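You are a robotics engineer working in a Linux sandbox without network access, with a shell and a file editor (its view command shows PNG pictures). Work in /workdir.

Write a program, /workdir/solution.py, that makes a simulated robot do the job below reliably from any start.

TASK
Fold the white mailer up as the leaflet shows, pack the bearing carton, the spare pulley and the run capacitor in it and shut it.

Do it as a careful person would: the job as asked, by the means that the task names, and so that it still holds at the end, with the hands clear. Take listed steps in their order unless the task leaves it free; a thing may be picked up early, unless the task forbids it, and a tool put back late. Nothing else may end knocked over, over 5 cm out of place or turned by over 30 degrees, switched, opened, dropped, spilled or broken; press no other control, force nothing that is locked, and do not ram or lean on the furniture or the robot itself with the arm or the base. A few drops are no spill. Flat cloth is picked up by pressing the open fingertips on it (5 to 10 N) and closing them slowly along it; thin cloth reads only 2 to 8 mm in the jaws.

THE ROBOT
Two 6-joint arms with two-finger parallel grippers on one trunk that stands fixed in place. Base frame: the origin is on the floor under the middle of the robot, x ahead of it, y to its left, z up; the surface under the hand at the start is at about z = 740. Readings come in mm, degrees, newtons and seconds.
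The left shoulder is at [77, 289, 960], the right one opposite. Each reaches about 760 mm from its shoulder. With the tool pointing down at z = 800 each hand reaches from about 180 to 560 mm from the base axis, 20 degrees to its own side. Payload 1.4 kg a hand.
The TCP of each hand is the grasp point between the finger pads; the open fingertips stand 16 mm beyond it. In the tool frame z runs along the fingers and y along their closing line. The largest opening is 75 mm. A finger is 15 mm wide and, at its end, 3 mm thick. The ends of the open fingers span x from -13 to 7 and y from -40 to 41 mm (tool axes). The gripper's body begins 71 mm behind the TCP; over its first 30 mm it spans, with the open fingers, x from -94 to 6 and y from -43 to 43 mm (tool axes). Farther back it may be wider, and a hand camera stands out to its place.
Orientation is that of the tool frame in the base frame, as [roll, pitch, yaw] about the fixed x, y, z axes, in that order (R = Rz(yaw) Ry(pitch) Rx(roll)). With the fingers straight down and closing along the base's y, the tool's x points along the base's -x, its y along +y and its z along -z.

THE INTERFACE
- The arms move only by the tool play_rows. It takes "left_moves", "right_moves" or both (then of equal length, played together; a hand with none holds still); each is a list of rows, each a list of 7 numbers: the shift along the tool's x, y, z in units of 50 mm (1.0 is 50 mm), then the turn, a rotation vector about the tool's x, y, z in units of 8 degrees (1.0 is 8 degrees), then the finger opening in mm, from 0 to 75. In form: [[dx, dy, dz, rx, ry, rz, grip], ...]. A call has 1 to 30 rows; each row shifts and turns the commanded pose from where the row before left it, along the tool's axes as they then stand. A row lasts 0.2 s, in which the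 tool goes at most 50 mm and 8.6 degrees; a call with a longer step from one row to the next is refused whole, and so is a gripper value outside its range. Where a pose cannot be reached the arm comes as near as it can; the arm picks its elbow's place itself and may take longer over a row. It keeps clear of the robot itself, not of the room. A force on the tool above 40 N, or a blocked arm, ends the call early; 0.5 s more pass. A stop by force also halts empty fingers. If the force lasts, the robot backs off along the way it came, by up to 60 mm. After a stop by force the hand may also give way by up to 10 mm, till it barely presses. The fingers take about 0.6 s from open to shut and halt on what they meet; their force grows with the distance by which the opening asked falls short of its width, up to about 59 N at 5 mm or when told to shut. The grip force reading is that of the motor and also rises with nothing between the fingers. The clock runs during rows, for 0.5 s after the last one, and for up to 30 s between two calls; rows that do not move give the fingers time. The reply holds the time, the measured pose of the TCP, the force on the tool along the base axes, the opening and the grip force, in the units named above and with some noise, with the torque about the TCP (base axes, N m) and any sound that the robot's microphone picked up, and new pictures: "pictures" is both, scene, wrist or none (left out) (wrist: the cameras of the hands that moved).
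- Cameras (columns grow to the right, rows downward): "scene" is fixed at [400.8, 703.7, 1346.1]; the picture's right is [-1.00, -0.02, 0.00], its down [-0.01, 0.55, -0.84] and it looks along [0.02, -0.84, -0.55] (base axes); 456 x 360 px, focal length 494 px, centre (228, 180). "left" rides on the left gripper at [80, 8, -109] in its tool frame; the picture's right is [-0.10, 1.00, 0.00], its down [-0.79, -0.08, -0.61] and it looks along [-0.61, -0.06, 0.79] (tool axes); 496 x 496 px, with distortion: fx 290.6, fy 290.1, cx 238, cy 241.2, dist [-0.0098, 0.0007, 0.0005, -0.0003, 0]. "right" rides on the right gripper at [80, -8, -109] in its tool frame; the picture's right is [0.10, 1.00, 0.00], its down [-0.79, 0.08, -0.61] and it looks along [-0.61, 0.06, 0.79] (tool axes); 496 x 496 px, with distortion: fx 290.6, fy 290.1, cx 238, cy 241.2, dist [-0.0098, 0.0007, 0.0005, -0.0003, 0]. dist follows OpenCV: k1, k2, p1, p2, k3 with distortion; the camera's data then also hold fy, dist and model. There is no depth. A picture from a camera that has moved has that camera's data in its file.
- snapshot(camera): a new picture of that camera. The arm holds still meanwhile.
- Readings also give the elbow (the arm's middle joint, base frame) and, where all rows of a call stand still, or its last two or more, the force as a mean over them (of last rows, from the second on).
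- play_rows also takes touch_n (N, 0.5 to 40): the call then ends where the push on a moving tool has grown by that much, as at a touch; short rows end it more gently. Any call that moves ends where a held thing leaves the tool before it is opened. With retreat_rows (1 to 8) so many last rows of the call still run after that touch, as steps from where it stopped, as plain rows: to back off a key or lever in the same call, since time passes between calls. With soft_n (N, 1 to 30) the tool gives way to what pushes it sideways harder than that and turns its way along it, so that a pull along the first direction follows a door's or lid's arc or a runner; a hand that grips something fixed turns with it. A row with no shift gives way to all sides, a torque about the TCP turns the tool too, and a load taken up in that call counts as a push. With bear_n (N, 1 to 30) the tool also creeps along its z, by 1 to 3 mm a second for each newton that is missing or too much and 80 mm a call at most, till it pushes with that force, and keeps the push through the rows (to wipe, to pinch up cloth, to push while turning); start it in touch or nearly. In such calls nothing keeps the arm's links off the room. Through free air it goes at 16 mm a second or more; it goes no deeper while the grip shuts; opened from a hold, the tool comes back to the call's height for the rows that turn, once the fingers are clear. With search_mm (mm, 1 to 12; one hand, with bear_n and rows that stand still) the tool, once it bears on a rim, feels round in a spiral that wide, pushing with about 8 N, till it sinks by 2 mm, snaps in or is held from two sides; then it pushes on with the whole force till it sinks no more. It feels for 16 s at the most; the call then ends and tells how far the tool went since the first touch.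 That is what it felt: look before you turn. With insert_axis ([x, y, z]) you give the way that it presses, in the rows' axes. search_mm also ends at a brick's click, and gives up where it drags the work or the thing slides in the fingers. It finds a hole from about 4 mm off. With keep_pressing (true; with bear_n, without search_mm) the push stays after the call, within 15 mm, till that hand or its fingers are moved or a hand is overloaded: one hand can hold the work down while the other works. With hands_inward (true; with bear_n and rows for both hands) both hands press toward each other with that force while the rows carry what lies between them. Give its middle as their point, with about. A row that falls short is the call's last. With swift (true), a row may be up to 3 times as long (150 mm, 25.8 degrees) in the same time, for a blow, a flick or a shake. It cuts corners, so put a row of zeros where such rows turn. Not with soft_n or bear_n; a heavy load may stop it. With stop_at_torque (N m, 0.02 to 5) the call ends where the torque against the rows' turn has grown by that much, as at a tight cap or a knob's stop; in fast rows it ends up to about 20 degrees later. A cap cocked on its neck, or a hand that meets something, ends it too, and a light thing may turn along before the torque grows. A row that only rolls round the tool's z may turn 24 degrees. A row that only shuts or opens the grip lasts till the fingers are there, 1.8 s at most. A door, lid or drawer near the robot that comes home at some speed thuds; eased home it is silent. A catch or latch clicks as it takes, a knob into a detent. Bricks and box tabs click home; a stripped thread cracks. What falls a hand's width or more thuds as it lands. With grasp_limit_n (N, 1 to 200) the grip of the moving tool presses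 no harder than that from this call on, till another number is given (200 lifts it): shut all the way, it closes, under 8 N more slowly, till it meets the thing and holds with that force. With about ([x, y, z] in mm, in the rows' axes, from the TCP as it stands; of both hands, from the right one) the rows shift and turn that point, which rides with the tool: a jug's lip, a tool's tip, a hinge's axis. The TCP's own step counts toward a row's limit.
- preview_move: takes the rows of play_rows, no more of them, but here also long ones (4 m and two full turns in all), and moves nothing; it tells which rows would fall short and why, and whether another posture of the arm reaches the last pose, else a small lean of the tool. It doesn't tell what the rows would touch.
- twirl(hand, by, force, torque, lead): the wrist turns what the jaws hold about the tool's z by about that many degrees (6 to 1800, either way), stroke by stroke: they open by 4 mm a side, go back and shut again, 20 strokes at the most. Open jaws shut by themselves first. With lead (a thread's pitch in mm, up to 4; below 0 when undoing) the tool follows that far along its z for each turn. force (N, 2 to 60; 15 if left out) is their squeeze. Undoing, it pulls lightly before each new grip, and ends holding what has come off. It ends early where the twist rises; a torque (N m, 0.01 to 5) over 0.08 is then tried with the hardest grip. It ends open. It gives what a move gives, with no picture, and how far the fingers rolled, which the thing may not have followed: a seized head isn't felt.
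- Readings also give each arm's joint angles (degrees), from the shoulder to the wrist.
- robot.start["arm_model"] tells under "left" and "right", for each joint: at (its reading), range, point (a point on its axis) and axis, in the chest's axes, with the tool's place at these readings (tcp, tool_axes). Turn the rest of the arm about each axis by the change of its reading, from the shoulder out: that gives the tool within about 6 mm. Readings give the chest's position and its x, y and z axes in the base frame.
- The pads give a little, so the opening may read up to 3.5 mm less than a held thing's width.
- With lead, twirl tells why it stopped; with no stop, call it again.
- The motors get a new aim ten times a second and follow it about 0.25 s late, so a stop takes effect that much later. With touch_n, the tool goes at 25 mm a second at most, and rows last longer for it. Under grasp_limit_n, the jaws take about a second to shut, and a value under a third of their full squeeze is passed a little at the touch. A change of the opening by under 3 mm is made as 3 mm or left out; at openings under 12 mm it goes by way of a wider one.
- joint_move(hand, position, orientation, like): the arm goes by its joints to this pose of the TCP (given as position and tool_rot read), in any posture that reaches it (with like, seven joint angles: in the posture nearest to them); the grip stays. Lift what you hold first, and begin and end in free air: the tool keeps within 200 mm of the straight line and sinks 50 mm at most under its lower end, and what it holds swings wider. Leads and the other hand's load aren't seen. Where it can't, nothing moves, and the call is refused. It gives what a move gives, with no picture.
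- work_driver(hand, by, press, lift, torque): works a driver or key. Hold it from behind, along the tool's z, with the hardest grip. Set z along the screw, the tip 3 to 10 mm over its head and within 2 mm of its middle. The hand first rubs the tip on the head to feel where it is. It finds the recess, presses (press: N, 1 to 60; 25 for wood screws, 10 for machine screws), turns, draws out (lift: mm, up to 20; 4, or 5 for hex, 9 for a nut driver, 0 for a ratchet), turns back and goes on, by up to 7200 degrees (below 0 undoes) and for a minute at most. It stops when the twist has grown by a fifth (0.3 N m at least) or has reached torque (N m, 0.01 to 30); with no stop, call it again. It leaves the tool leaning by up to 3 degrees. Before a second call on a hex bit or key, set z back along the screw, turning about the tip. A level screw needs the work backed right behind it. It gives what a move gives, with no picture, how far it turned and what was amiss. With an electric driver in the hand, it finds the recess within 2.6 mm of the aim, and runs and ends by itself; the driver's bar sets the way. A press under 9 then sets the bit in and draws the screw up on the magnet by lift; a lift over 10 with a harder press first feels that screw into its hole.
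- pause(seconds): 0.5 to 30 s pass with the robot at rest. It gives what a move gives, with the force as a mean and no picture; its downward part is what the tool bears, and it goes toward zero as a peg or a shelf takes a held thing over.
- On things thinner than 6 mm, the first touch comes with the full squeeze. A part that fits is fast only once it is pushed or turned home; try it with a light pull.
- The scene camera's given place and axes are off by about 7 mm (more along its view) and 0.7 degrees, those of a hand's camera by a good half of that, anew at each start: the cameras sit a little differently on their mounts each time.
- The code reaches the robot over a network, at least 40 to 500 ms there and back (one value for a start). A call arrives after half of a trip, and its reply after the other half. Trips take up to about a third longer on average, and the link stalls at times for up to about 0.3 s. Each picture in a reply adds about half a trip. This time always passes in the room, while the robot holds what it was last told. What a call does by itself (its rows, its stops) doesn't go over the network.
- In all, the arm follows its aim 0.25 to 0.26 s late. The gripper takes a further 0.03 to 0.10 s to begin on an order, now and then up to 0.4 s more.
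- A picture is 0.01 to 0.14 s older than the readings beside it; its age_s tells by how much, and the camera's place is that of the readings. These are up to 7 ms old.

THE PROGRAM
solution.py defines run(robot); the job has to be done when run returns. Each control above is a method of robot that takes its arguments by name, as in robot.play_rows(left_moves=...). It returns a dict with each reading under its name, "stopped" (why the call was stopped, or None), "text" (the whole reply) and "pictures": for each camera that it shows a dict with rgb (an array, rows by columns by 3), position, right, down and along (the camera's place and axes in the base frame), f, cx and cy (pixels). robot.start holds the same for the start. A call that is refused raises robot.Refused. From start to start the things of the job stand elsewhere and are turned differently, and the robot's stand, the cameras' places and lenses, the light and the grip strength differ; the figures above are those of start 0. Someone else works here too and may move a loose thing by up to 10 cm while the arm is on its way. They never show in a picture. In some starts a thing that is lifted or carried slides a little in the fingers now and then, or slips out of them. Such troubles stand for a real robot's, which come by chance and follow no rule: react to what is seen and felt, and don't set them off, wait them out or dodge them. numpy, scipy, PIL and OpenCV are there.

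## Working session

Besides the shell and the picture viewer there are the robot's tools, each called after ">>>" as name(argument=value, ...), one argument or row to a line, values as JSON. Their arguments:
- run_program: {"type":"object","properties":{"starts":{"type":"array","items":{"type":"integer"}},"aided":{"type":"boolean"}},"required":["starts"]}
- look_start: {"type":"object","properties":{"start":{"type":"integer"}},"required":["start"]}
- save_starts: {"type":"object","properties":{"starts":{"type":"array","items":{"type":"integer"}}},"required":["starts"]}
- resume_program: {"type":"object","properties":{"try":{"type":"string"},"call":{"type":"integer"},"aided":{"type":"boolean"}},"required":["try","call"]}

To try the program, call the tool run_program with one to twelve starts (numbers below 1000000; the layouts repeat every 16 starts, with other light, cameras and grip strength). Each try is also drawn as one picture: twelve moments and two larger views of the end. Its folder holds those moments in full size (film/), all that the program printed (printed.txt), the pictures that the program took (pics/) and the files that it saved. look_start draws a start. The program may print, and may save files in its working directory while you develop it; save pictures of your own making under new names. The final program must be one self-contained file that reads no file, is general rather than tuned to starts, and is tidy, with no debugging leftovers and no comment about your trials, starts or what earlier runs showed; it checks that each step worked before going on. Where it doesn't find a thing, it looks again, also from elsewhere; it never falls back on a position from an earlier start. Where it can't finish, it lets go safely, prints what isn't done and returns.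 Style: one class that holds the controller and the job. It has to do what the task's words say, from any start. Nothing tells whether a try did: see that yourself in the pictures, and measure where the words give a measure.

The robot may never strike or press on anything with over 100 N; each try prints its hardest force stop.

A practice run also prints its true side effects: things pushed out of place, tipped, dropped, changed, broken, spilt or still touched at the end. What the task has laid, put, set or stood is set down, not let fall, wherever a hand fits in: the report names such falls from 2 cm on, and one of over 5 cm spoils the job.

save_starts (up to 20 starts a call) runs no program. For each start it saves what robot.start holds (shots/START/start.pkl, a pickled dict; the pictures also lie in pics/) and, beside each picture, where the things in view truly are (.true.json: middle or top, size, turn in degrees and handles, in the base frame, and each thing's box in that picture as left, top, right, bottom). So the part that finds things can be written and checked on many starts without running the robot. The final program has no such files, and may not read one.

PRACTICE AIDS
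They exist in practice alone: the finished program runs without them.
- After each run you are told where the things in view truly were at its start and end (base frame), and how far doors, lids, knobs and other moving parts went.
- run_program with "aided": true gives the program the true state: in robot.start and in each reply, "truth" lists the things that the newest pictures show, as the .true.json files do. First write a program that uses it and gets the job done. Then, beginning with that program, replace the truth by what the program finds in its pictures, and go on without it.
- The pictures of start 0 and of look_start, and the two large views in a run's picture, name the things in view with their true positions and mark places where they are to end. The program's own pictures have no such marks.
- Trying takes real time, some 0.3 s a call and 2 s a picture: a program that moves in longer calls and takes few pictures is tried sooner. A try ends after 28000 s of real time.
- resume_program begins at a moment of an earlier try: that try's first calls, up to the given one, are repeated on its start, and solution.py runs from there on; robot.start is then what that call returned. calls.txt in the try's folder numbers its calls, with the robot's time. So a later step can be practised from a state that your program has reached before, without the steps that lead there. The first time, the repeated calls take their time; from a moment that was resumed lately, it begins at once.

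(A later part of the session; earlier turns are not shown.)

```bash
cd /workdir; cat p/look.py; cat p/dev.py; cat p/xall.py p/mk.sh
```

```text
    # ------------------------------------------------------------ looking

    def view(self, camera, spread, picture=None):
        """A new picture (or the given one) from a camera whose pose is known to within a spread."""
        if picture is None:
            self.call('snapshot', camera=camera)
            picture = self.reply['pictures'][camera]
        q, pose = None, self.scene
        if camera in HANDS:
            tool = camera_axes(picture) @ self.mount[camera][1].T
            q = joints(camera, picture['position'] - tool @ self.mount[camera][0], tool)[0]
            pose = camera_pose(camera, q, self.error[camera], self.mount[camera])
        balls = [arm_balls(hand, *self.here(hand)[:2], self.gap(hand)) for hand in HANDS]
        balls += [body_balls(hand, self.read_joints(hand)) for hand in HANDS]
        return make_view(camera, picture, q, *pose, spread, np.vstack(balls), self.tint[camera])

    def go_look(self, hand, target, pitch, side, roll=0, distance=330, heading=None, avoid=NOTHING):
        """Point the hand's camera at a target, about as given: leaning ahead and to the left, and rolled."""
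        if heading is None:
            heading = np.degrees(np.arctan2(*(target - SHOULDER[hand])[1::-1]))

        def make(flip, pitch, side, roll, distance):
            aimed = turn(UP * heading) @ turn(-EY * pitch) @ turn(EX * side) @ axes(-UP, EY)
            key = key_at(target - aimed[:, 2] * distance, aimed @ turn(UP * roll) @ turn(EY * 20), OPEN, at=CAMERA)
            return [key, backed(key, -25, -10)]

        ranges = [(pitch - 30, pitch, pitch + 40), (side - 25, side, side + 25), (roll - 60, roll, roll + 60),
                  (distance - 50, distance, distance + 120)]
        self.travel(hand, make(*self.choose(Move(hand, make, ranges, flips=(1,)), avoid))[0])

    def middle(self):
        return self.on('floor', (0, 25, 0))

    def watch(self, hand, avoid=NOTHING):
        """Take the hand out of the way, to its own side, and keep its camera on the mailer."""
        moved = self.watching[hand] is None or np.linalg.norm(self.watching[hand] - self.middle()) > 50
        if moved or self.clearance(hand, self.key[hand], avoid) < 12:
            try:
                self.go_look(hand, self.middle() + UP * 30, 15, SIDE[hand] * 45, 0, 500, 0, avoid)
            except Stuck:
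                self.go_look(hand, SHOULDER[hand] + (330, -SIDE[hand] * 30, -220), 0, 0, 0, 440, 0)
            self.watching[hand] = self.middle()

    def expect(self, change, spread):
        """Note what a move should have done to the mailer, and how far that may be off."""
        self.shape.update(change)
        self.doubt.update({name: max(spread * (0.35 if name == 'yaw' else 1), self.doubt[name]) for name in change})
        self.seen_from = dict.fromkeys(HANDS)

    def observe(self, hand, *needed):
        """Look at the mailer, if need be from several sides, until its place and the named creases are known."""
        other = 'scene' if self.squeezing[OTHER[hand]] else OTHER[hand]
        views = [self.view(hand, (0.6, 0.15)), self.view(other, (2.5, 0.4))]
        fixed = [f'{side} {part}' for side in self.latched for part in SIDE_PARTS]
        least = {**{name: 1 if name in fixed or abs(self.shape[name]) < 3 else 2.4 for name in CREASES}, 'x': 7, 'y': 7, 'yaw': 2.5}
        spread = {name: max(self.doubt[name], least.get(name, 0.01)) for name in FLAT}
        for attempt, (pitch, side) in enumerate([(30, 0), (20, 35 * SIDE[hand]), (20, -30 * SIDE[hand]), (0, 0)]):
            fit = recognise(views, self.shape, spread, fixed)
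            known = all(fit.doubt[name] < {'yaw': 0.8}.get(name, 3.2) and name not in fit.lost for name in (*PLACE, *needed))
            surprising = any(abs(fit.shape[name] - self.shape[name]) > 2.5 * spread[name] + 4 for name in (*PLACE, *CREASES))
            known &= attempt > 1 or not (surprising or fit.found < 0.55 or fit.shape['tipped'] != self.shape['tipped'])
            if fit.found > 0.42 and (known or attempt == 3):
                self.shape, self.doubt = {**fit.shape, 'tilt': 0.0}, fit.doubt
                self.seen_from[hand] = self.key[hand]
                self.follow_parts(fit.views)
                return fit.views
            if attempt < 3:
                self.go_look(hand, self.middle() + UP * 30, pitch, side, 0, 330 if fit.found > 0.55 else 420)
                views = [self.view(hand, (0.6, 0.15)), *views[:3]]
        raise Stuck('the mailer is not recognised')

    def approach(self, move, *needed):
        """Go to the first waypoint of a move and make sure of the mailer from there; returns the move's values."""
        hand = move.hand
        for _ in range(3):
            values = self.choose(move)
            first, second = move.make(*values)[:2]
            self.travel(hand, first)
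            seen = self.seen_from[hand]
            if seen is None or np.linalg.norm(seen.p - first.p) > 60 or any(self.doubt[name] > 3.2 for name in needed):
                self.observe(hand, *needed)
            keys = move.make(*values)
            if np.linalg.norm(keys[1].p - second.p) < 12 and np.linalg.norm(turn_of(keys[1].R.T @ second.R)) < 10:
                if np.linalg.norm(keys[0].p - self.key[hand].p) > 3:
                    self.travel(hand, keys[0])
                return values
        raise Stuck('the mailer does not keep still')

    def note_part(self, part, centre, yaw, *_):
        """Note where a part lies, unless another is known to lie there; of turns that look alike, keep to the known one."""
        if part in self.blocks:
            alike = np.diff(PARTS[part].turns)[0]
            yaw -= alike * np.round((yaw - turn_of(self.blocks[part][1])[2]) / alike)
        if all(np.linalg.norm(self.blocks[other][0] - centre) > 28 for other in PARTS if other in self.blocks and other != part):
            self.blocks[part] = centre, turn(UP * yaw), PARTS[part].half

    def follow_parts(self, views):
        """Bring the places of the parts up to date; one that is not seen where it lay is forgotten, and looked for."""
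        masks = [part_mask(view, self.shape) for view in views]
        for part in PARTS:
            if part in self.blocks and part not in self.packed:
                quality, weight, centre, yaw = fit_part(views, masks, self.shape, part, self.blocks[part][0])
                rivals = (fit_part(views, masks, self.shape, other, centre)[0] for other in PARTS if other != part)
                if weight > 0.45 and (quality < 0.7 or quality < max(rivals)):
                    del self.blocks[part]
                elif weight > 0.3 and quality > 0.78:
                    self.note_part(part, centre, yaw)
        missing = [part for part in PARTS if part not in self.blocks and part not in self.packed]
        if missing:
            for part, pose in find_parts(views, self.shape, self.room, missing).items():
                self.note_part(part, *pose)

    def search(self):
        """Look over the table and into the mailer for the parts whose places are not known."""
        room = self.room
        looks = [(room.origin + room.R @ (x, room.front + y, 0), 27) for x, y in ((-270, 230), (-430, 300), (150, 150))]
        for target, pitch in (looks[0], (self.on('floor', ZERO), 0), *looks[1:]):
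            if all(part in self.blocks or part in self.packed for part in PARTS):
                return
            if pitch == 0 and len(self.latched) > 1:
                self.packed |= set(self.look_inside()) - set(self.blocks)
            else:
                self.follow_parts(self.look_over(target, pitch + self.random.uniform(-7, 7), self.random.uniform(-15, 15)))

    def look_inside(self):
        return parts_inside(self.look_over(self.on('floor', ZERO), 0, self.random.uniform(-8, 8))[0], self.shape)

    def look_over(self, target, pitch, side):
        """Pictures of a place on the table, from the nearer hand and from the fixed camera."""
        hand = min(HANDS, key=lambda hand: np.linalg.norm(target - SHOULDER[hand]))
        self.watch(OTHER[hand])
        self.go_look(hand, target, pitch, side, 0, 330 + 2.5 * pitch)
        return [self.view(hand, (1, 0.2)), self.view('scene', (2.5, 0.4))]

    def find_blank(self):
        """Find the flat mailer anywhere in reach."""
        views = [self.view(camera, (8, 3), picture) for camera, picture in self.robot.start['pictures'].items()]
        anywhere = {**FLAT, 'x': 370, 'y': -100, 'yaw': -90}, {**dict.fromkeys(FLAT, 0.01), 'x': 130, 'y': 150, 'yaw': 100}
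        for hand, y in (('right', -200), ('left', 150), ('right', 0), (None, 0)):
            fits = sorted((locate([view], *anywhere) for view in views), key=lambda fit: -fit.score)
            if fits[0].found > 0.65 and fits[0].score > 35:
                self.shape = fits[0].shape
                self.note_room([fit for fit in fits if fit.found > 0.55 and fit.score > 15])
                return
            if hand:
                self.go_look(hand, np.array([400, y, TABLE]), 20, 0, 0, 420)
                views = [self.view(hand, (8, 3)), self.view('scene', (8, 3))]
        raise Stuck('the mailer is nowhere to be seen')

    def sight(self, camera, fits):
        """Add a picture of the flat mailer to the fits, if it shows enough of it."""
        view = self.view(camera, (7, 0.7) if camera == 'scene' else (8, 3))
        for spread in (16, 50):
            fit = locate([view], self.shape, {**dict.fromkeys(FLAT, 0.01), 'x': spread, 'y': spread, 'yaw': spread / 4})
            if fit.found > 0.6 and fit.score > 15:
                self.tint[camera] += np.median(view.warmth[(card_mask(fit.views[0], fit.shape) > 0) & (view.card > 0.5)]) / 2
                view.strengths.clear()
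                fits.append(fit)
                self.shape = fit.shape if spread > 16 else self.shape
                return

    def survey(self):
        """Look at the flat mailer from many postures: that tells the arms' errors, and shows the table and the parts."""
        self.find_blank()
        for _ in range(3):
            fits = []
            self.watch('left')
            for hand in ('right', 'left'):
                for pitch, side, roll in SURVEY:
                    try:
                        self.go_look(hand, self.middle(), pitch, side, roll, 280)
                    except Stuck:
                        continue
                    self.sight(hand, fits)
                if fits:
                    self.note_room(fits)
                self.watch(hand)
            for camera in (*HANDS, 'scene'):
                self.sight(camera, fits)
            errors, scene, shape, misses = calibrate([sighting(fit) for fit in fits], self.mount, self.scene, self.shape)
            cameras = [fit.views[0].camera for fit in fits]
            if min(map(cameras.count, HANDS)) > 4 and np.sort(misses)[-2] < 5:
                break
        else:
            raise Stuck('the arms cannot be calibrated')
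        self.error, self.scene, self.shape = errors, scene, shape
        self.key = {hand: self.here(hand) for hand in HANDS}
        self.note_room(fits)
        self.observe('left')
        self.search()

    def note_room(self, fits):
        """Find the free part of the table; what lies behind it and to its right counts as walls."""
        views, (floor, centre) = [copy(fit.views[0]) for fit in fits], frame(self.shape, 'floor')
        for view, fit in zip(views, fits):
            t, R = sighting(fit)[2:4]
            view.t, view.R = floor @ t + centre, floor @ R
        room = self.room = find_room(views, self.shape)
        for name, low, high in (('leaflet', (room.board - 10, room.back + 10, 0), (room.right, room.back + 200, 300)),
                                ('beside', (room.right + 5, room.front + 130, -300), (room.right + 600, room.back + 200, 280))):
            self.blocks[name] = room.origin + room.R @ np.add(low, high) / 2, room.R, np.subtract(high, low) / 2


import sys, pickle, json, traceback, time
np.set_printoptions(precision=1, suppress=True, linewidth=200)
def things(t):
    if isinstance(t, dict): t = t.get('things', t)
    return {x['name'].replace('white mailer ', ''): x for x in t or []}
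TNAME = {'front': 'front wall', 'back': 'back wall', 'lid': 'lid', 'tuck': 'tuck flap'}
for _s in HANDS:
    TNAME.update({f'{_s} front ear': f'{_s} front ear', f'{_s} back ear': f'{_s} back ear', f'{_s} outer': f'{_s} outer wall', f'{_s} top': f'{_s} wall top', f'{_s} inner': f'{_s} inner wall', f'{_s} wing': f'{_s} lid wing'})
def short(n): return ''.join(w[0] for w in n.split()) if ' ' in n else n
def true_shape(T,shape,ref):
    shape={**FLAT,**shape}
    for n,t in TNAME.items():
        if t in T: shape[n]=T[t]['now']
    zs=[T[t]['pivot'][2] for t in ('front wall','left outer wall','right outer wall') if t in T]
    if zs: shape['tipped']=float(min(zs)>756)
    R = turn(UP * ref[2]); cal = lambda p: R @ np.array(p, float) + (*ref[:2], 0); A, B = [], []
    for n, t in TNAME.items():
        if t in T:
            Rs, ts = frame({**shape, 'x': 0, 'y': 0, 'yaw': 0, 'tilt': 0}, n); P = PANELS[n]
            mid = np.r_[P.hinge[:2] + np.abs(cross(P.out, UP))[:2] * (P.outline.min(0) + P.outline.max(0)) / 2, 0]
            if 'wing' not in n and 'ear' not in n: A.append((Rs @ mid + ts)[:2]); B.append(cal(T[t]['pivot'])[:2])
    if len(A)>2:
        A, B = np.array(A) @ (1, 1j), np.array(B) @ (1, 1j); r = np.sum((B - B.mean()) * np.conj(A - A.mean())); r /= abs(r); c = B.mean() - r * A.mean()
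        shape.update(x=c.real, y=c.imag, yaw=np.degrees(np.angle(r)))
    return shape
class Dev(MailerJob):
    SKIP = ('cramped', 'play', 'settle', 'cpu', 'robot', 'reply', 'out', 'T', 'pics', 't0')
    def __init__(self, robot):
        self.n = 0; self.out = open('out.txt', 'w', buffering=1); self.ref = None; self.T = {}; self.pics = []; self.t0 = time.time(); self.marks = 0
        if len(robot.start.get('pictures') or ()) < 3: self.robot, self.reply = robot, robot.start
        else: super().__init__(robot)
    def resume(self, run, n): self.load(f'/workdir/runs/{run}/st{n}.pkl'); self.n = n
    def resume_ob(self, run, n):
        d = pickle.load(open(f'/workdir/runs/{run}/ob{n}.pkl', 'rb')); self.load(d['before']); self.shape = {**FLAT, **d['after']}; self.doubt = dict.fromkeys(FLAT, 1.0); self.n = n
    def tell(self, label, cams=('left', 'right', 'scene')):
        self.T = {}
        for cam in cams: self.call('snapshot', camera=cam)
        t = true_shape(self.T, self.shape, self.ref); z = {short(k): round(self.T[TNAME[k]]['pivot'][2] - 741.5) for k in ('left outer', 'right outer', 'front', 'back') if TNAME[k] in self.T}
        self.say('  T', self.n, label, np.array([t[k] for k in PLACE]).round().astype(int), ' '.join(f'{short(k)}={t[k]:.0f}' for k in CREASES if TNAME[k] in self.T and abs(t[k]) > 2.5 and k.split()[0] not in self.latched), z)
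    def say(self, *a): print(*a, file=self.out)
    def state(self): return {k: (v if k not in ('key', 'seen_from') else {h: x and tuple(x) for h, x in v.items()}) if k != 'room' else v and tuple(v) for k, v in self.__dict__.items() if k not in self.SKIP}
    def keep(self): pickle.dump(self.state(), open(f'st{self.n}.pkl', 'wb'))
    def load(self, f):
        self.__dict__.update(pickle.load(open(f, 'rb')) if isinstance(f, str) else f); self.room = self.room and Room(*self.room)
        self.shape = {**FLAT, **self.shape}; self.doubt = {**FLAT, **self.doubt}; self.cramped = []
        for k in ('key', 'seen_from'): setattr(self, k, {h: x and Key(*x) for h, x in getattr(self, k).items()})
    def call(self, control, **a):
        t = time.time(); self.cpu = getattr(self, 'cpu', 0)
        if t - self.t0 > 7000: raise TimeoutError
        try: super().call(control, **a); self.cpu += time.time() - t
        except Stuck as e: self.say('REFUSED', self.n, e); raise
        finally: self.n += 1
        if control == 'snapshot': self.T.update(things(self.reply.get('truth'))); return
        txt = [l for l in self.reply['text'].split('\n') if not l.startswith(('left_', 'right_', 'time', 'chest', 'left joints', 'right joints', 'stops so far'))]
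        if txt: self.say('TXT', self.n, ' '.join(txt)[:170])
    def choose(self, move, avoid=NOTHING):
        name = move.make.__qualname__.split('.')[1]; v = super().choose(move, avoid)
        if name != 'go_look':
            keys = move.make(*v); o = self.arm(OTHER[move.hand])
            self.say('  plan', move.hand[0], name, f'q{min(self.aim(move.hand, k)[1] for k in keys):.0f} gap{min(self.clearance(move.hand, k, o, move.touch) for k in keys):.0f}', v[0], np.array(v[1:]).round())
        return v
    def search(self):
        if not all(p in self.blocks or p in self.packed for p in PARTS):
            self.T = {}; self.pics = []; before = pickle.loads(pickle.dumps(self.state())); miss = [p[:3] for p in PARTS if p not in self.blocks and p not in self.packed]
            try: super().search()
            finally: self.say('  SEARCH', self.n, miss, len(self.pics), self.parts()); pickle.dump(dict(pics=self.pics, T=self.T, before=before), open(f'se{self.n}.pkl', 'wb'))
    def look_over(self, *a):
        n = len(self.pics); v = super().look_over(*a)
        if sys._getframe(1).f_code.co_name == 'all_inside':
            pickle.dump(dict(pics=self.pics[n:], T=self.T, before=self.state()), open(f'in{self.n}.pkl', 'wb')); self.say('  INSIDE', self.n, {p[:3]: round(x[2], 2) for p, x in find_parts(v, self.shape, self.room, PARTS).items()})
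        return v
    def squeeze(self, hand, force):
        g = super().squeeze(hand, force); self.gaps = getattr(self, 'gaps', []) + [round(g)]; return g
    def off(self, hand):
        k, h = self.key[hand], self.here(hand); F = frame(self.shape, 'floor')[0]; c = frame(self.shape, 'floor')[1] - UP * CARD / 2
        tips = [(h.p + h.R @ (TIP + s * EY * self.gap(hand) / 2) - c) @ F for s in (1, -1)]
        self.say('   at', self.n, *tips, 'turn', turn_of(h.R @ k.R.T) @ F, 'F', np.array(self.reply[hand + '_ft_force']) @ F, 'gap', self.gap(hand))
    def move(self, hand, keys, **o):
        r = super().move(hand, keys, **o); f = sys._getframe(1)
        if f.f_code.co_name == 'roll_side' and self.T and f.f_locals.get('_', 0) == 0 and f.f_locals.get('i', 0) in (0, 1, 3) and len(keys) != 2 and not isinstance(self, globals().get('Off', int)):
            self.tell(f"roll{f.f_locals.get('i', '')}", (OTHER[hand], hand))
        return r
    def slide(self, place): self.say('  SLIDE', self.n, np.round(place)); super().slide(place)
    def drag(self, part, goal, *a): self.say('  DRAG', self.n, part, self.blocks[part][0][:2].round(), goal[:2].round()); return super().drag(part, goal, *a)
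    def view(self, camera, spread, picture=None):
        v = super().view(camera, spread, picture); self.pics.append(dict(n=self.n, camera=camera, lens=v.lens, q=v.q, t=v.t, R=v.R, spread=spread, tint=self.tint[camera], arms={h: (*self.here(h)[:2], self.gap(h), self.read_joints(h)) for h in HANDS})); return v
    def repeat(self, what, done, step, tries):
        def marked():
            self.keep(); self.say(f'== {self.n} {what} ({time.time()-self.t0:.0f}s)'); step()
        super().repeat(what, done, marked, tries)
    def trouble(self, what, trouble): self.say('TROUBLE', self.n, what, trouble)
    def survey(self):
        try: super().survey()
        finally:
            if self.ref is None: pickle.dump(dict(pics=self.pics, T=self.T), open('survey.pkl', 'wb'))
        self.say('SURVEY', self.n, np.array([*self.place().values()]), 'ref', self.ref, 'room', round(turn_of(self.room.R)[2]), np.array(self.room[2:]), self.parts(), f'{time.time()-self.t0:.0f}s'); self.keep()
    def parts(self):
        out = []
        for n in PARTS:
            if n in self.T and n not in self.packed:
                c = turn(UP * self.ref[2]) @ self.T[n]['centre'] + (*self.ref[:2], 0); m = 180 if n[0] == 'r' else 90
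                if n not in self.blocks: out.append(n[:3] + '?'); continue
                e = np.linalg.norm((self.blocks[n][0] - c)[:2]); a = 0 if n[0] == 's' else (turn_of(self.blocks[n][1])[2] - self.T[n]['yaw'] - self.ref[2] + m / 2) % m - m / 2
                if e > 8 or abs(a) > 10: out.append(f'{n[:3]}:{e:.0f}/{a:.0f}')
        return ' '.join(out)
    def observe(self, hand, *needed):
        if self.ref is None:
            pickle.dump(dict(pics=self.pics, T=self.T), open('survey.pkl', 'wb'))
            t = true_shape(self.T, FLAT, (0, 0, 0)); d = self.shape['yaw'] - t['yaw']
            self.ref = np.r_[np.array([self.shape['x'], self.shape['y']]) - turn(UP * d)[:2, :2] @ (t['x'], t['y']), d] if self.T else np.zeros(3)
        self.T = {}; self.pics = []; before = self.state(); before = pickle.loads(pickle.dumps(before)); n0 = self.n
        try: return super().observe(hand, *needed)
        finally:
            t = true_shape(self.T, self.shape, self.ref); s = self.shape
            pickle.dump(dict(pics=self.pics, T=self.T, before=before, after=dict(s), needed=needed), open(f'ob{self.n}.pkl', 'wb'))
            bad = ' '.join(f'{short(k)}:{wrap(s[k]-t[k]):.0f}' for k in FLAT if abs(wrap(s[k] - t[k])) > (0.5 if k == 'tipped' else 1.5 if k == 'yaw' else 3.5 if k in PLACE else 4.5) and not (k.split()[0] in self.latched and 'wing' not in k))
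            self.say('#', self.n, hand[0], len(self.pics), np.array([t[k] for k in PLACE]).round().astype(int), ' '.join(f'{short(k)}={t[k]:.0f}' for k in CREASES if abs(t[k]) > 2.5 and not (k.split()[0] in self.latched and 'wing' not in k)) + ' TIPPED' * int(t['tipped']), '!! ' * bool(bad) + bad, self.parts(), 'g' + str(self.gaps) if getattr(self, 'gaps', 0) else ''); self.gaps = []
def run(robot):
    c = Dev(robot)
    try: exp(c)
    except Stuck as e: c.say('STUCK', e)
    except Exception: c.say(traceback.format_exc()[-700:])
    c.keep(); c.say('END', c.n, f'{time.time()-c.t0:.0f}s, in calls {c.cpu:.0f}s')
def exp(c):
    c.survey(); c.work(); c.say('DONE'); c.hands_off()
    for h in HANDS: c.watch(h)
cd /workdir; cat p/base.py p/sight.py p/ctl.py p/look.py p/job.py p/dev.py "$@" > solution.py; python3 -m py_compile solution.py
```

```bash
cd /workdir; cat p/off.py; cat w/dry.py w/dryall.py; cat w/s.sh
```

```text
import sys,os,time,glob
exec(''.join(open('/workdir/p/'+f).read() for f in('base.py','sight.py','ctl.py','look.py','job.py','dev.py')))
def truth(k):
    T={}
    for f in glob.glob(f'/workdir/shots/{k}/**/*.true.json',recursive=True): T.update(things(json.load(open(f))))
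    return T
def start(k): return pickle.load(open(f'/workdir/shots/{k}/start.pkl','rb'))
class Off(Dev):
    """runs the planners without a robot: moves are taken as done"""
    def __init__(s,k,quiet=False,routes=True):
        s.quiet=quiet; s.routes=routes; s.n=0; s.t0=time.time(); s.seen=[]; s.rooms=[]; s.notes=[]; s.plans=[]; s.arrows=[]; s.T={}; s.pics=[]
        if isinstance(k,(str,dict)): s.load(k); s.reply={}; return
        MailerJob.__init__(s,SimpleNamespace(start=start(k))); T=truth(k); s.shape=true_shape(T,FLAT,(0,0,0)); s.shape.update(dict.fromkeys(CREASES,0.0))
        s.true_room(k,T)
        for n in PARTS: s.note_part(n,np.r_[T[n]['centre'][:2],TABLE+PARTS[n].half[2]],T[n]['yaw'])
        for h in HANDS: s.watch(h)
    def true_room(s,k,T):
        r=Room(*pickle.load(open('/workdir/w/rooms.pkl','rb'))[k]); r=r._replace(right=min(r.right,r.left+975))
        global find_room
        old=find_room; find_room=lambda *a: r; s.note_room([]); find_room=old
    def say(s,*a):
        if not s.quiet: print(*a)
    def keep(s): pass
    def trouble(s,what,t): s.say('TROUBLE',what,t); s.notes.append(f'TROUBLE {what}: {t}')
    def here(s,hand,grip=None): return s.key[hand] if grip is None else MailerJob.here(s,hand,grip)
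    def play(s,hand,path,again=0,**o):
        s.key[hand]=path[-1]; s.watching[hand]=None; s.n+=1+len(path)//31; return True
    def route(s,hand,goal): return super().route(hand,goal) if s.routes else [goal._replace(force=ZERO,change={},touch=())]
    def squeeze(s,hand,f):
        name=sys._getframe(1).f_code.co_name; s.n+=2
        g={'prise':63,'pick_up':2*PARTS[sys._getframe(1).f_locals.get('part','spare pulley')].half[0]-1.5,'seat_tabs':9,'carry':sys._getframe(1).f_locals.get('width',0)-1.5,'take':sys._getframe(1).f_locals.get('thickness',3)}.get(name,3)
        s.key[hand]=s.key[hand]._replace(grip=g); s.squeezing[hand]=True; s.clicks+=2; return g
    def gap(s,hand): return s.key[hand].grip
    def expect(s,change,spread):
        name=sys._getframe(1).f_code.co_name; change=dict(change)
        if name=='fold_lying':
            for f,a in change.items():
                if a>0: change[f]=(28 if a<27 else 62 if f=='front' else 81)
        if name=='bend_back': change['back']=0.59*sys._getframe(1).f_locals['keys'][-1].change['back']-14
        if name=='raise_front': change.update(front=86)
        if name=='slide':
            for t in np.linspace(0,1,12):
                sh={**s.shape,**{k:s.shape[k]+(change[k]-s.shape[k])*t for k in PLACE}}
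                for n in PARTS:
                    if n in s.blocks and panel_gaps(sh,s.blocks[n][0][None]).min()<28 and 'plough '+n not in s.notes: s.notes.append('plough '+n)
        if name=='fold_round': change={k:94 if 'wing' in k else 85 if 'ear' in k else v for k,v in change.items()}
        if name=='shut_lid': change={k:(91 if v==80 else v) if k=='lid' else v if v==90 else 56 if s.shape['tuck']>30 else 40 for k,v in change.items()}
        super().expect(change,spread)
    def observe(s,hand,*needed):
        s.doubt=dict.fromkeys(FLAT,1.0); s.seen_from[hand]=s.key[hand]; s.n+=2; s.seen.append((dict(s.key),dict(s.shape)))
    def search(s): pass
    def all_inside(s): s.look_over(s.on('floor',ZERO),0,0); return True
    def view(s,*a): return None
    def look_over(s,*a): return MailerJob.look_over(s,*a)
    def slide(s,place): s.notes.append('slide'+str(np.round(place).astype(int).tolist()).replace(' ','')); s.plans.append(s.shaped(dict(zip(PLACE,place)))); super().slide(place)
    def drag(s,part,goal,*x):
        a=s.blocks[part][0]; s.notes.append(f'drag {part[0]} {reach(a):.0f}>{reach(goal):.0f}'); s.arrows.append((a,goal)); r=super().drag(part,goal,*x); s.notes[-1]+='' if r else 'NO'; return r
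    def why(s,move,values):
        hand=move.hand
        for k in move.make(*values):
            b=arm_balls(hand,k.p,k.R,k.grip); P,r=b[:,:3],b[:,3]; card=panel_gaps(s.shaped(k.change),P)-r; t=P[:,2]-r-TABLE; touch=(*move.touch,*k.touch)
            for n in touch:
                if n=='table' or n in INDEX: (t if n=='table' else card[INDEX[n]])[:FINGERS]=99
            i,j=np.unravel_index(card.argmin(),card.shape); q,room=s.aim(hand,k); o=s.arm(OTHER[hand])
            G={f'{short(list(PANELS)[i])}/b{j-FINGERS}':card.min(),'table':t.min(),'plank':(block_gaps(P,*PLANK)-r).min()-8,'arm':(cdist(P,o[:,:3])-r[:,None]-o[:,3]).min()-25,**{n[:4]:(block_gaps(P,*B)-r).min() for n,B in s.blocks.items() if n not in touch}}
            if room<3 or min(G.values())<3: print('    ',q.round(),f'room {room:.0f}',{n:round(g) for n,g in G.items() if g<6})
    def choose(s,move,avoid=NOTHING):
        name=move.make.__qualname__.split('.')[1]; other=np.vstack([s.arm(OTHER[move.hand]),avoid]); best=s.plan(move,other=other)
        if best[1]<2: best=min(best,s.plan(move,300,other))
        if name=='go_look' and best[1]<0 and len(avoid): s.notes.append('farpark'); raise Stuck('park')
        if name!='go_look' or best[1]<0: s.rooms.append((move.hand[0]+':'+name,round(best[1])))
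        if name!='go_look': s.say('  plan',move.hand[0],name,np.array(best[:2]),best[2][0],np.array(best[2][1:]))
        if best[1]<1 and not s.quiet: s.why(move,best[2])
        if best[1]<0 and name!='go_look':
            if move.touch: s.cramped.append((move,s.spot()))
            raise Stuck('no room '+name)
        return best[2]
def draw(scenes,views=((-60,30),(30,25)),size=330,f='/workdir/w/v.png',scale=0.62):
    ims=[]
    for keys,shape in scenes:
      for az,el in views:
        im=np.full((size,size,3),235,'u1'); az=az+shape['yaw']; d=np.array([cos(el)*cos(az),cos(el)*sin(az),sin(el)]); r=unit(cross(UP,d)); u=cross(d,r); c=np.array([shape['x'],shape['y'],830])
        pr=lambda P:np.c_[(P-c)@r*scale+size/2,-(P-c)@u*scale+size/2]; L=[]
        for n,P in PANELS.items():
            R,t=frame(shape,n); W=np.c_[P.outline,np.zeros(len(P.outline))]@R.T+t; L.append(((W.mean(0)-c)@d-(500 if W[:,2].max()<750 else 0),'p',W,int(170+70*abs(R[:,2]@unit([.3,.5,.8])))))
        for h,k in keys.items():
            for i,b in enumerate(arm_balls(h,k.p,k.R,k.grip)): L.append(((b[:3]-c)@d,'b',b,(200,60,60) if i==FINGERS+11 else (70,70,160) if h=='left' else (60,130,60)))
        for _,t,W,col in sorted(L,key=lambda x:x[0]):
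            if t=='p': Q=pr(W).round().astype('i4'); cv2.fillPoly(im,[Q],(col,col,col-25)); cv2.polylines(im,[Q],True,(90,60,20),1)
            else: q=tuple(pr(W[None,:3])[0].round().astype(int).tolist()); cv2.circle(im,q,max(1,int(W[3]*scale)),col,-1); cv2.circle(im,q,max(1,int(W[3]*scale)),(20,20,20),1)
        ims.append(im)
    mosaic(ims,4,f)
def mosaic(ims,k=3,f='/workdir/w/v.png'):
    k=min(k,len(ims)); ims=list(ims)
    while len(ims)%k: ims.append(ims[0]*0)
    cv2.imwrite(f,np.vstack([np.hstack(ims[i:i+k]) for i in range(0,len(ims),k)])[...,::-1])
def plan_view(c,shapes=(),label='',sc=0.27,extra=()):
    im=np.full((int(1000*sc),int(1450*sc),3),255,'u1'); pr=lambda P:np.c_[(650-np.atleast_2d(P)[:,1])*sc,(900-np.atleast_2d(P)[:,0])*sc].round().astype('i4'); r=c.room
    rect=lambda o,R,x0,x1,y0,y1:pr(o+np.array([(x0,y0,0),(x1,y0,0),(x1,y1,0),(x0,y1,0)])@R.T)
    cv2.fillPoly(im,[rect(r.origin,r.R,r.left,r.right,r.front,r.back)],(240,220,180))
    for n,(o,R,h) in c.blocks.items(): cv2.fillPoly(im,[rect(o,R,-h[0],h[0],-h[1],h[1])],{'l':(200,200,200),'s':(60,60,60),'r':(0,150,0)}.get(n[0],(0,0,255) if n in PARTS else (170,190,255)))
    for sh,col in zip([c.shape,*shapes],[(120,120,120),(255,0,0),(0,160,0)]):
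        for n,P in PANELS.items(): R,t=frame(sh,n); cv2.polylines(im,[pr(P.outline@R[:,:2].T+t)],True,col,1)
    for h in HANDS: cv2.circle(im,tuple(pr(SHOULDER[h])[0].tolist()),4,(0,0,0),-1); cv2.circle(im,tuple(pr(SHOULDER[h])[0].tolist()),int(520*sc),(150,150,255),1)
    for a,b in extra: cv2.arrowedLine(im,tuple(pr(a)[0].tolist()),tuple(pr(b)[0].tolist()),(200,0,200),1)
    cv2.putText(im,label,(3,14),0,0.45,(0,0,0),1); cv2.rectangle(im,(0,0),(im.shape[1]-1,im.shape[0]-1),(0,0,0)); return im
def overlay(view,shape,k=1.3):
    im=view.lens['rgb'].copy(); im[view.robot<400]=im[view.robot<400]//2+np.array([60,0,60],'u1'); im=cv2.resize(im,None,fx=k,fy=k); e=edges(shape,view)
    for p,f in zip(e.pixel,e.faint): cv2.circle(im,tuple(np.rint((p+.5)*k-.5).astype(int).tolist()),1,(0,90,255) if f else (255,0,0),-1)
    if view.camera!='scene': im=im[::-1,::-1][int(100*k):]
    return cv2.resize(np.ascontiguousarray(im),(int(496*k),int(396*k)))
def view_of(p):
    balls=[arm_balls(h,*p['arms'][h][:3]) for h in HANDS]+[body_balls(h,p['arms'][h][3]) for h in HANDS]
    return make_view(p['camera'],p['lens'],p['q'],p['t'],p['R'],p['spread'],np.vstack(balls),p['tint'])
exec(open('/workdir/p/off.py').read())
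k=int(sys.argv[1]); c=Off(k)
try: c.work()
except Stuck as e: print('STUCK',e)
print(c.notes,c.n,time.time()-c.t0)
exec(open('/workdir/p/off.py').read())
from multiprocessing import Pool
def one(k):
    c=Off(k,True,'r' in sys.argv[2:]); c0=Off(k,True,False); end='ok'
    try: c.work()
    except Stuck as e: end='STUCK '+str(e)
    print(k,end,c.n,' '.join(c.notes),'|',' '.join(f'{n}{r}' for n,r in c.rooms if r<3),flush=True)
    return plan_view(c0,c.plans[:2],str(k),extra=c.arrows)
with Pool(2) as p: mosaic(p.map(one,eval(sys.argv[1]),1),4)
# s.sh run from to [width]
sed 's/  */ /g; s/\[ /[/g; s/\.\([] ]\)/\1/g; s,\.0\b,,g; s/ (the readings.*//; s/; the commanded.*//; s/the force on the tool passed its limit at//; s/stopped in row/row/; s/ hand)/)/; s/front=/f=/; s/back=/b=/' /workdir/runs/$1/out.txt | awk -v a=$2 -v b=$3 '{if($2+0>0 && $1!="plan")n=$2+0; if(n>=a && n<=b) print}' | grep -v '^==' | cut -c1-${4:-150}
```

```bash
cd /workdir; grep -n "make the second" runs/058_start11/out.txt | head; sh w/s.sh 058_start11 440 900 190 | head -90
```

```text
180:== 506 make the second side wall (1419s)
191:TROUBLE 547 make the second side wall the right flap did not roll over
193:== 553 make the second side wall (1517s)
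202:TROUBLE 588 make the second side wall the right flap did not roll over
204:== 593 make the second side wall (1606s)
213:TROUBLE 627 make the second side wall the right flap did not roll over
215:== 632 make the second side wall (1692s)
228:TROUBLE 677 make the second side wall the right flap did not roll over
230:== 682 make the second side wall (1813s)
239:TROUBLE 716 make the second side wall the right flap did not roll over
# 441 l 2 [385 -152 -97] f=86 b=35 lfe=80 lbe=85 rfe=-11 rbe=80 run:9/-88 
# 447 r 2 [386 -152 -97] f=86 b=35 lfe=80 lbe=85 rfe=-11 rbe=80 run:6/29 g[2]
 plan r sweeping q16 gap11 1 [-91 30 -18]
# 455 l 2 [384 -150 -95] f=85 b=34 lfe=80 lbe=85 rfe=85 rbe=80 run:9/89 
 plan r lifting q14 gap7 1 [46 85 90]
# 459 r 2 [384 -150 -95] f=85 b=34 lfe=81 lbe=85 rfe=85 rbe=80 
# 466 l 2 [382 -151 -96] f=85 b=90 lfe=80 lbe=85 rfe=85 rbe=84 g[2]
 plan l rolling q20 gap11 1 [28 48 41 40]
 T 474 roll [380 -153 -95] b=84 lfe=90 lbe=90 lo=90 lt=8 li=6 rfe=85 rbe=86 {'lo': 0, 'ro': 0, 'back': 0}
 T 477 roll0 [380 -154 -95] b=84 lfe=101 lbe=105 lo=92 lt=43 li=12 rfe=85 rbe=86 {'lo': 0, 'ro': 0, 'back': 0}
 T 480 roll1 [380 -154 -95] b=84 lfe=99 lbe=99 lo=91 lt=80 li=18 rfe=85 rbe=86 {'lo': 0, 'ro': 0, 'back': 0}
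 T 485 roll3 [378 -155 -93] b=90 lfe=89 lo=88 lt=87 li=47 rfe=85 rbe=87 {'lo': 0, 'ro': 0, 'back': 0}
TXT 487 row 4 (left): the held thing left the tool
TXT 497 heard: click, click
 plan l holding_side q12 gap25 -1 [-5 25]
# 510 l 2 [380 -152 -95] f=88 b=90 rfe=85 rbe=86 g[8, 9, 9, 9]
# 518 r 2 [381 -153 -95] f=88 b=90 rfe=83 rbe=80 run:3/11 g[9]
 plan r rolling q7 gap11 -1 [7 44 33 34]
TXT 521 row 7 (right):  40 N
TXT 524 row 2 (right):  40 N
 T 531 roll [384 -149 -94] f=88 rfe=88 rbe=88 ro=71 rt=44 ri=10 {'lo': 0, 'ro': 0, 'front': 0}
 T 534 roll0 [387 -147 -93] f=88 rfe=96 rbe=96 ro=70 rt=98 ri=7 {'lo': 0, 'ro': 0, 'front': 0}
 T 537 roll1 [394 -140 -92] f=88 rfe=121 rbe=120 ro=74 rt=97 ri=7 {'lo': 0, 'ro': 0, 'front': 0}
 T 541 roll3 [399 -138 -90] f=88 rfe=117 rbe=115 ro=76 rt=93 ri=12 {'lo': 0, 'ro': 0, 'front': 0}
TROUBLE 547 make the second side wall the right flap did not roll over
# 553 r 2 [397 -133 -94] f=88 b=88 rfe=85 rbe=84 ro=41 rt=57 ri=3 !! rt:-25 ri:27 g[0]
 plan l holding_side q18 gap26 -1 [-5 25]
# 557 l 2 [397 -133 -94] f=88 b=88 rfe=85 rbe=84 ro=40 rt=32 ri=38 
# 563 r 2 [398 -134 -94] f=88 b=88 rfe=85 rbe=84 ro=39 rt=30 ri=41 g[9]
 plan r rolling q7 gap13 -1 [6 48 37 34]
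 T 572 roll [398 -134 -94] f=89 rfe=87 rbe=87 ro=64 rt=67 ri=4 {'lo': 0, 'ro': 2, 'front': 0}
 T 575 roll0 [401 -133 -93] f=89 rfe=107 rbe=106 ro=55 rt=101 ri=10 {'lo': 0, 'ro': 0, 'front': 0}
 T 578 roll1 [408 -127 -91] f=89 rfe=116 rbe=115 ro=57 rt=101 ri=11 {'lo': 0, 'ro': 0, 'front': 0}
 T 582 roll3 [414 -123 -89] f=89 rfe=100 rbe=99 ro=55 rt=103 ri=8 {'lo': 0, 'ro': 0, 'front': 0}
TROUBLE 588 make the second side wall the right flap did not roll over
# 593 r 2 [412 -105 -93] f=89 b=88 rfe=85 rbe=84 ro=41 rt=60 ri=3 !! rt:-25 ri:25 run:7/29 g[0]
 plan l holding_side q25 gap26 -1 [-5 25]
# 597 l 2 [412 -105 -93] f=89 b=88 rfe=85 rbe=83 ro=41 rt=39 ri=31 
# 603 r 2 [412 -109 -93] f=89 b=88 rfe=85 rbe=84 ro=41 rt=39 ri=31 g[9]
 plan r rolling q12 gap12 -1 [-1 51 35 33]
 T 611 roll [412 -108 -93] f=89 rfe=87 rbe=87 ro=61 rt=70 ri=4 {'lo': 0, 'ro': 0, 'front': 0}
 T 614 roll0 [418 -104 -91] f=89 rfe=101 rbe=100 ro=50 rt=104 ri=9 {'lo': 0, 'ro': 0, 'front': 0}
 T 617 roll1 [424 -99 -89] f=89 rfe=114 rbe=113 ro=52 rt=104 ri=10 {'lo': 0, 'ro': 0, 'front': 0}
 T 621 roll3 [426 -97 -89] f=89 rfe=110 rbe=108 ro=51 rt=105 ri=8 {'lo': 0, 'ro': 0, 'front': 0}
TROUBLE 627 make the second side wall the right flap did not roll over
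# 632 r 2 [427 -97 -93] f=89 b=88 rfe=85 rbe=83 ro=41 rt=48 ri=3 !! ri:14 run:5/11 g[0]
 SLIDE 632 [388 -150 -96]
 plan r sliding q35 gap32 -1 [0 0]
# 635 r 2 [427 -97 -93] f=89 b=88 rfe=85 rbe=84 ro=41 rt=48 ri=3 !! ri:14 
# 642 r 2 [392 -145 -95] f=89 b=88 rfe=85 rbe=84 ro=40 rt=48 ri=18 g[3]
 plan l holding_side q15 gap25 -1 [-5 25]
# 646 l 2 [391 -145 -95] f=89 b=88 rfe=85 rbe=84 ro=41 rt=50 ri=19 
# 653 r 2 [392 -148 -95] f=89 b=88 rfe=85 rbe=84 ro=41 rt=50 ri=19 g[9]
 plan r rolling q7 gap12 -1 [0 48 34 24]
 T 661 roll [391 -147 -96] f=89 rfe=87 rbe=86 ro=60 rt=71 ri=4 {'lo': 0, 'ro': 0, 'front': 0}
 T 664 roll0 [395 -145 -94] f=89 rfe=104 rbe=103 ro=45 rt=106 ri=10 {'lo': 0, 'ro': 0, 'front': 0}
 T 667 roll1 [401 -140 -93] f=90 rfe=127 rbe=122 ro=48 rt=105 ri=10 {'lo': 0, 'ro': 0, 'front': 0}
 T 671 roll3 [402 -140 -92] rfe=139 rbe=133 ro=49 rt=105 ri=11 {'lo': 0, 'ro': 0}
TROUBLE 677 make the second side wall the right flap did not roll over
# 682 r 2 [400 -142 -95] f=88 b=88 rfe=89 rbe=85 ro=32 rt=74 ri=4 !! rt:-20 ri:21 bea:9/-32 g[5]
 plan l holding_side q21 gap27 -1 [-5 25]
# 686 l 2 [400 -142 -94] f=88 b=87 rfe=89 rbe=87 ro=31 rt=51 ri=33 bea:9/-32 
# 692 r 2 [400 -145 -94] f=88 b=87 rfe=89 rbe=87 ro=30 rt=48 ri=35 g[9]
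 plan r rolling q8 gap12 -1 [-1 45 35 28]
 T 700 roll [400 -145 -95] f=88 rfe=89 rbe=87 ro=31 rt=74 ri=4 {'lo': 0, 'ro': 0, 'front': 0}
 T 703 roll0 [400 -143 -95] f=88 rfe=93 rbe=87 ri=8 {'lo': 0, 'ro': 0, 'front': 0}
 T 706 roll1 [400 -143 -95] f=91 b=87 rfe=90 rbe=87 ri=6 {'lo': 0, 'ro': 0, 'front': 0, 'back': 0}
 T 710 roll3 [400 -144 -95] f=91 b=87 rfe=85 rbe=87 ro=12 ri=4 {'lo': 0, 'ro': 0, 'front': 0, 'back': 0}
TROUBLE 716 make the second side wall the right flap did not roll over
# 725 r 4 [406 -140 -95] f=90 b=87 rfe=55 rbe=69 ro=4 rt=72 ri=4 !! rt:-16 ri:18 g[0]
 plan l holding_front q28 gap14 1 [52 19]
# 729 l 2 [406 -140 -95] f=90 b=87 rfe=55 rbe=69 ro=4 rt=56 ri=21 run:9/71 
# 739 r 4 [403 -140 -94] f=90 b=87 rfe=56 rbe=69 ro=4 rt=56 ri=20 !! x:5 spa:9/0 run:9/2 g[2]
 plan r sweeping q12 gap8 -1 [-100 34 -5]
# 748 l 3 [398 -141 -95] f=89 b=87 rfe=89 rbe=69 ro=13 rt=60 ri=21 spa:9/0 run:10/68 
 plan l holding_side q19 gap26 -1 [-5 25]
# 751 l 2 [398 -141 -95] f=89 b=87 rfe=89 rbe=68 ro=12 rt=57 ri=26 spa:9/0 
# 757 r 2 [398 -146 -95] f=89 b=87 rfe=89 rbe=69 ro=11 rt=56 ri=25 g[9]
 plan r rolling q7 gap12 -1 [-2 47 36 31]
 T 765 roll [398 -145 -95] f=89 rfe=89 rbe=69 ro=14 rt=74 ri=4 {'lo': 0, 'ro': 0, 'front': 0}
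 T 768 roll0 [398 -145 -95] f=91 rfe=103 rbe=69 ro=5 rt=66 ri=3 {'lo': 0, 'ro': 0, 'front': 0}
 T 771 roll1 [397 -145 -96] f=91 rfe=95 rbe=69 ro=11 rt=63 {'lo': 0, 'ro': 0, 'front': 0}
 T 775 roll3 [398 -145 -95] f=91 rfe=90 rbe=69 ro=12 rt=60 {'lo': 0, 'ro': 0, 'front': 0}
TROUBLE 781 make the second side wall the right flap did not roll over
STUCK could not make the second side wall: the right flap did not roll over
END 781 2080s, in calls 1660s
```

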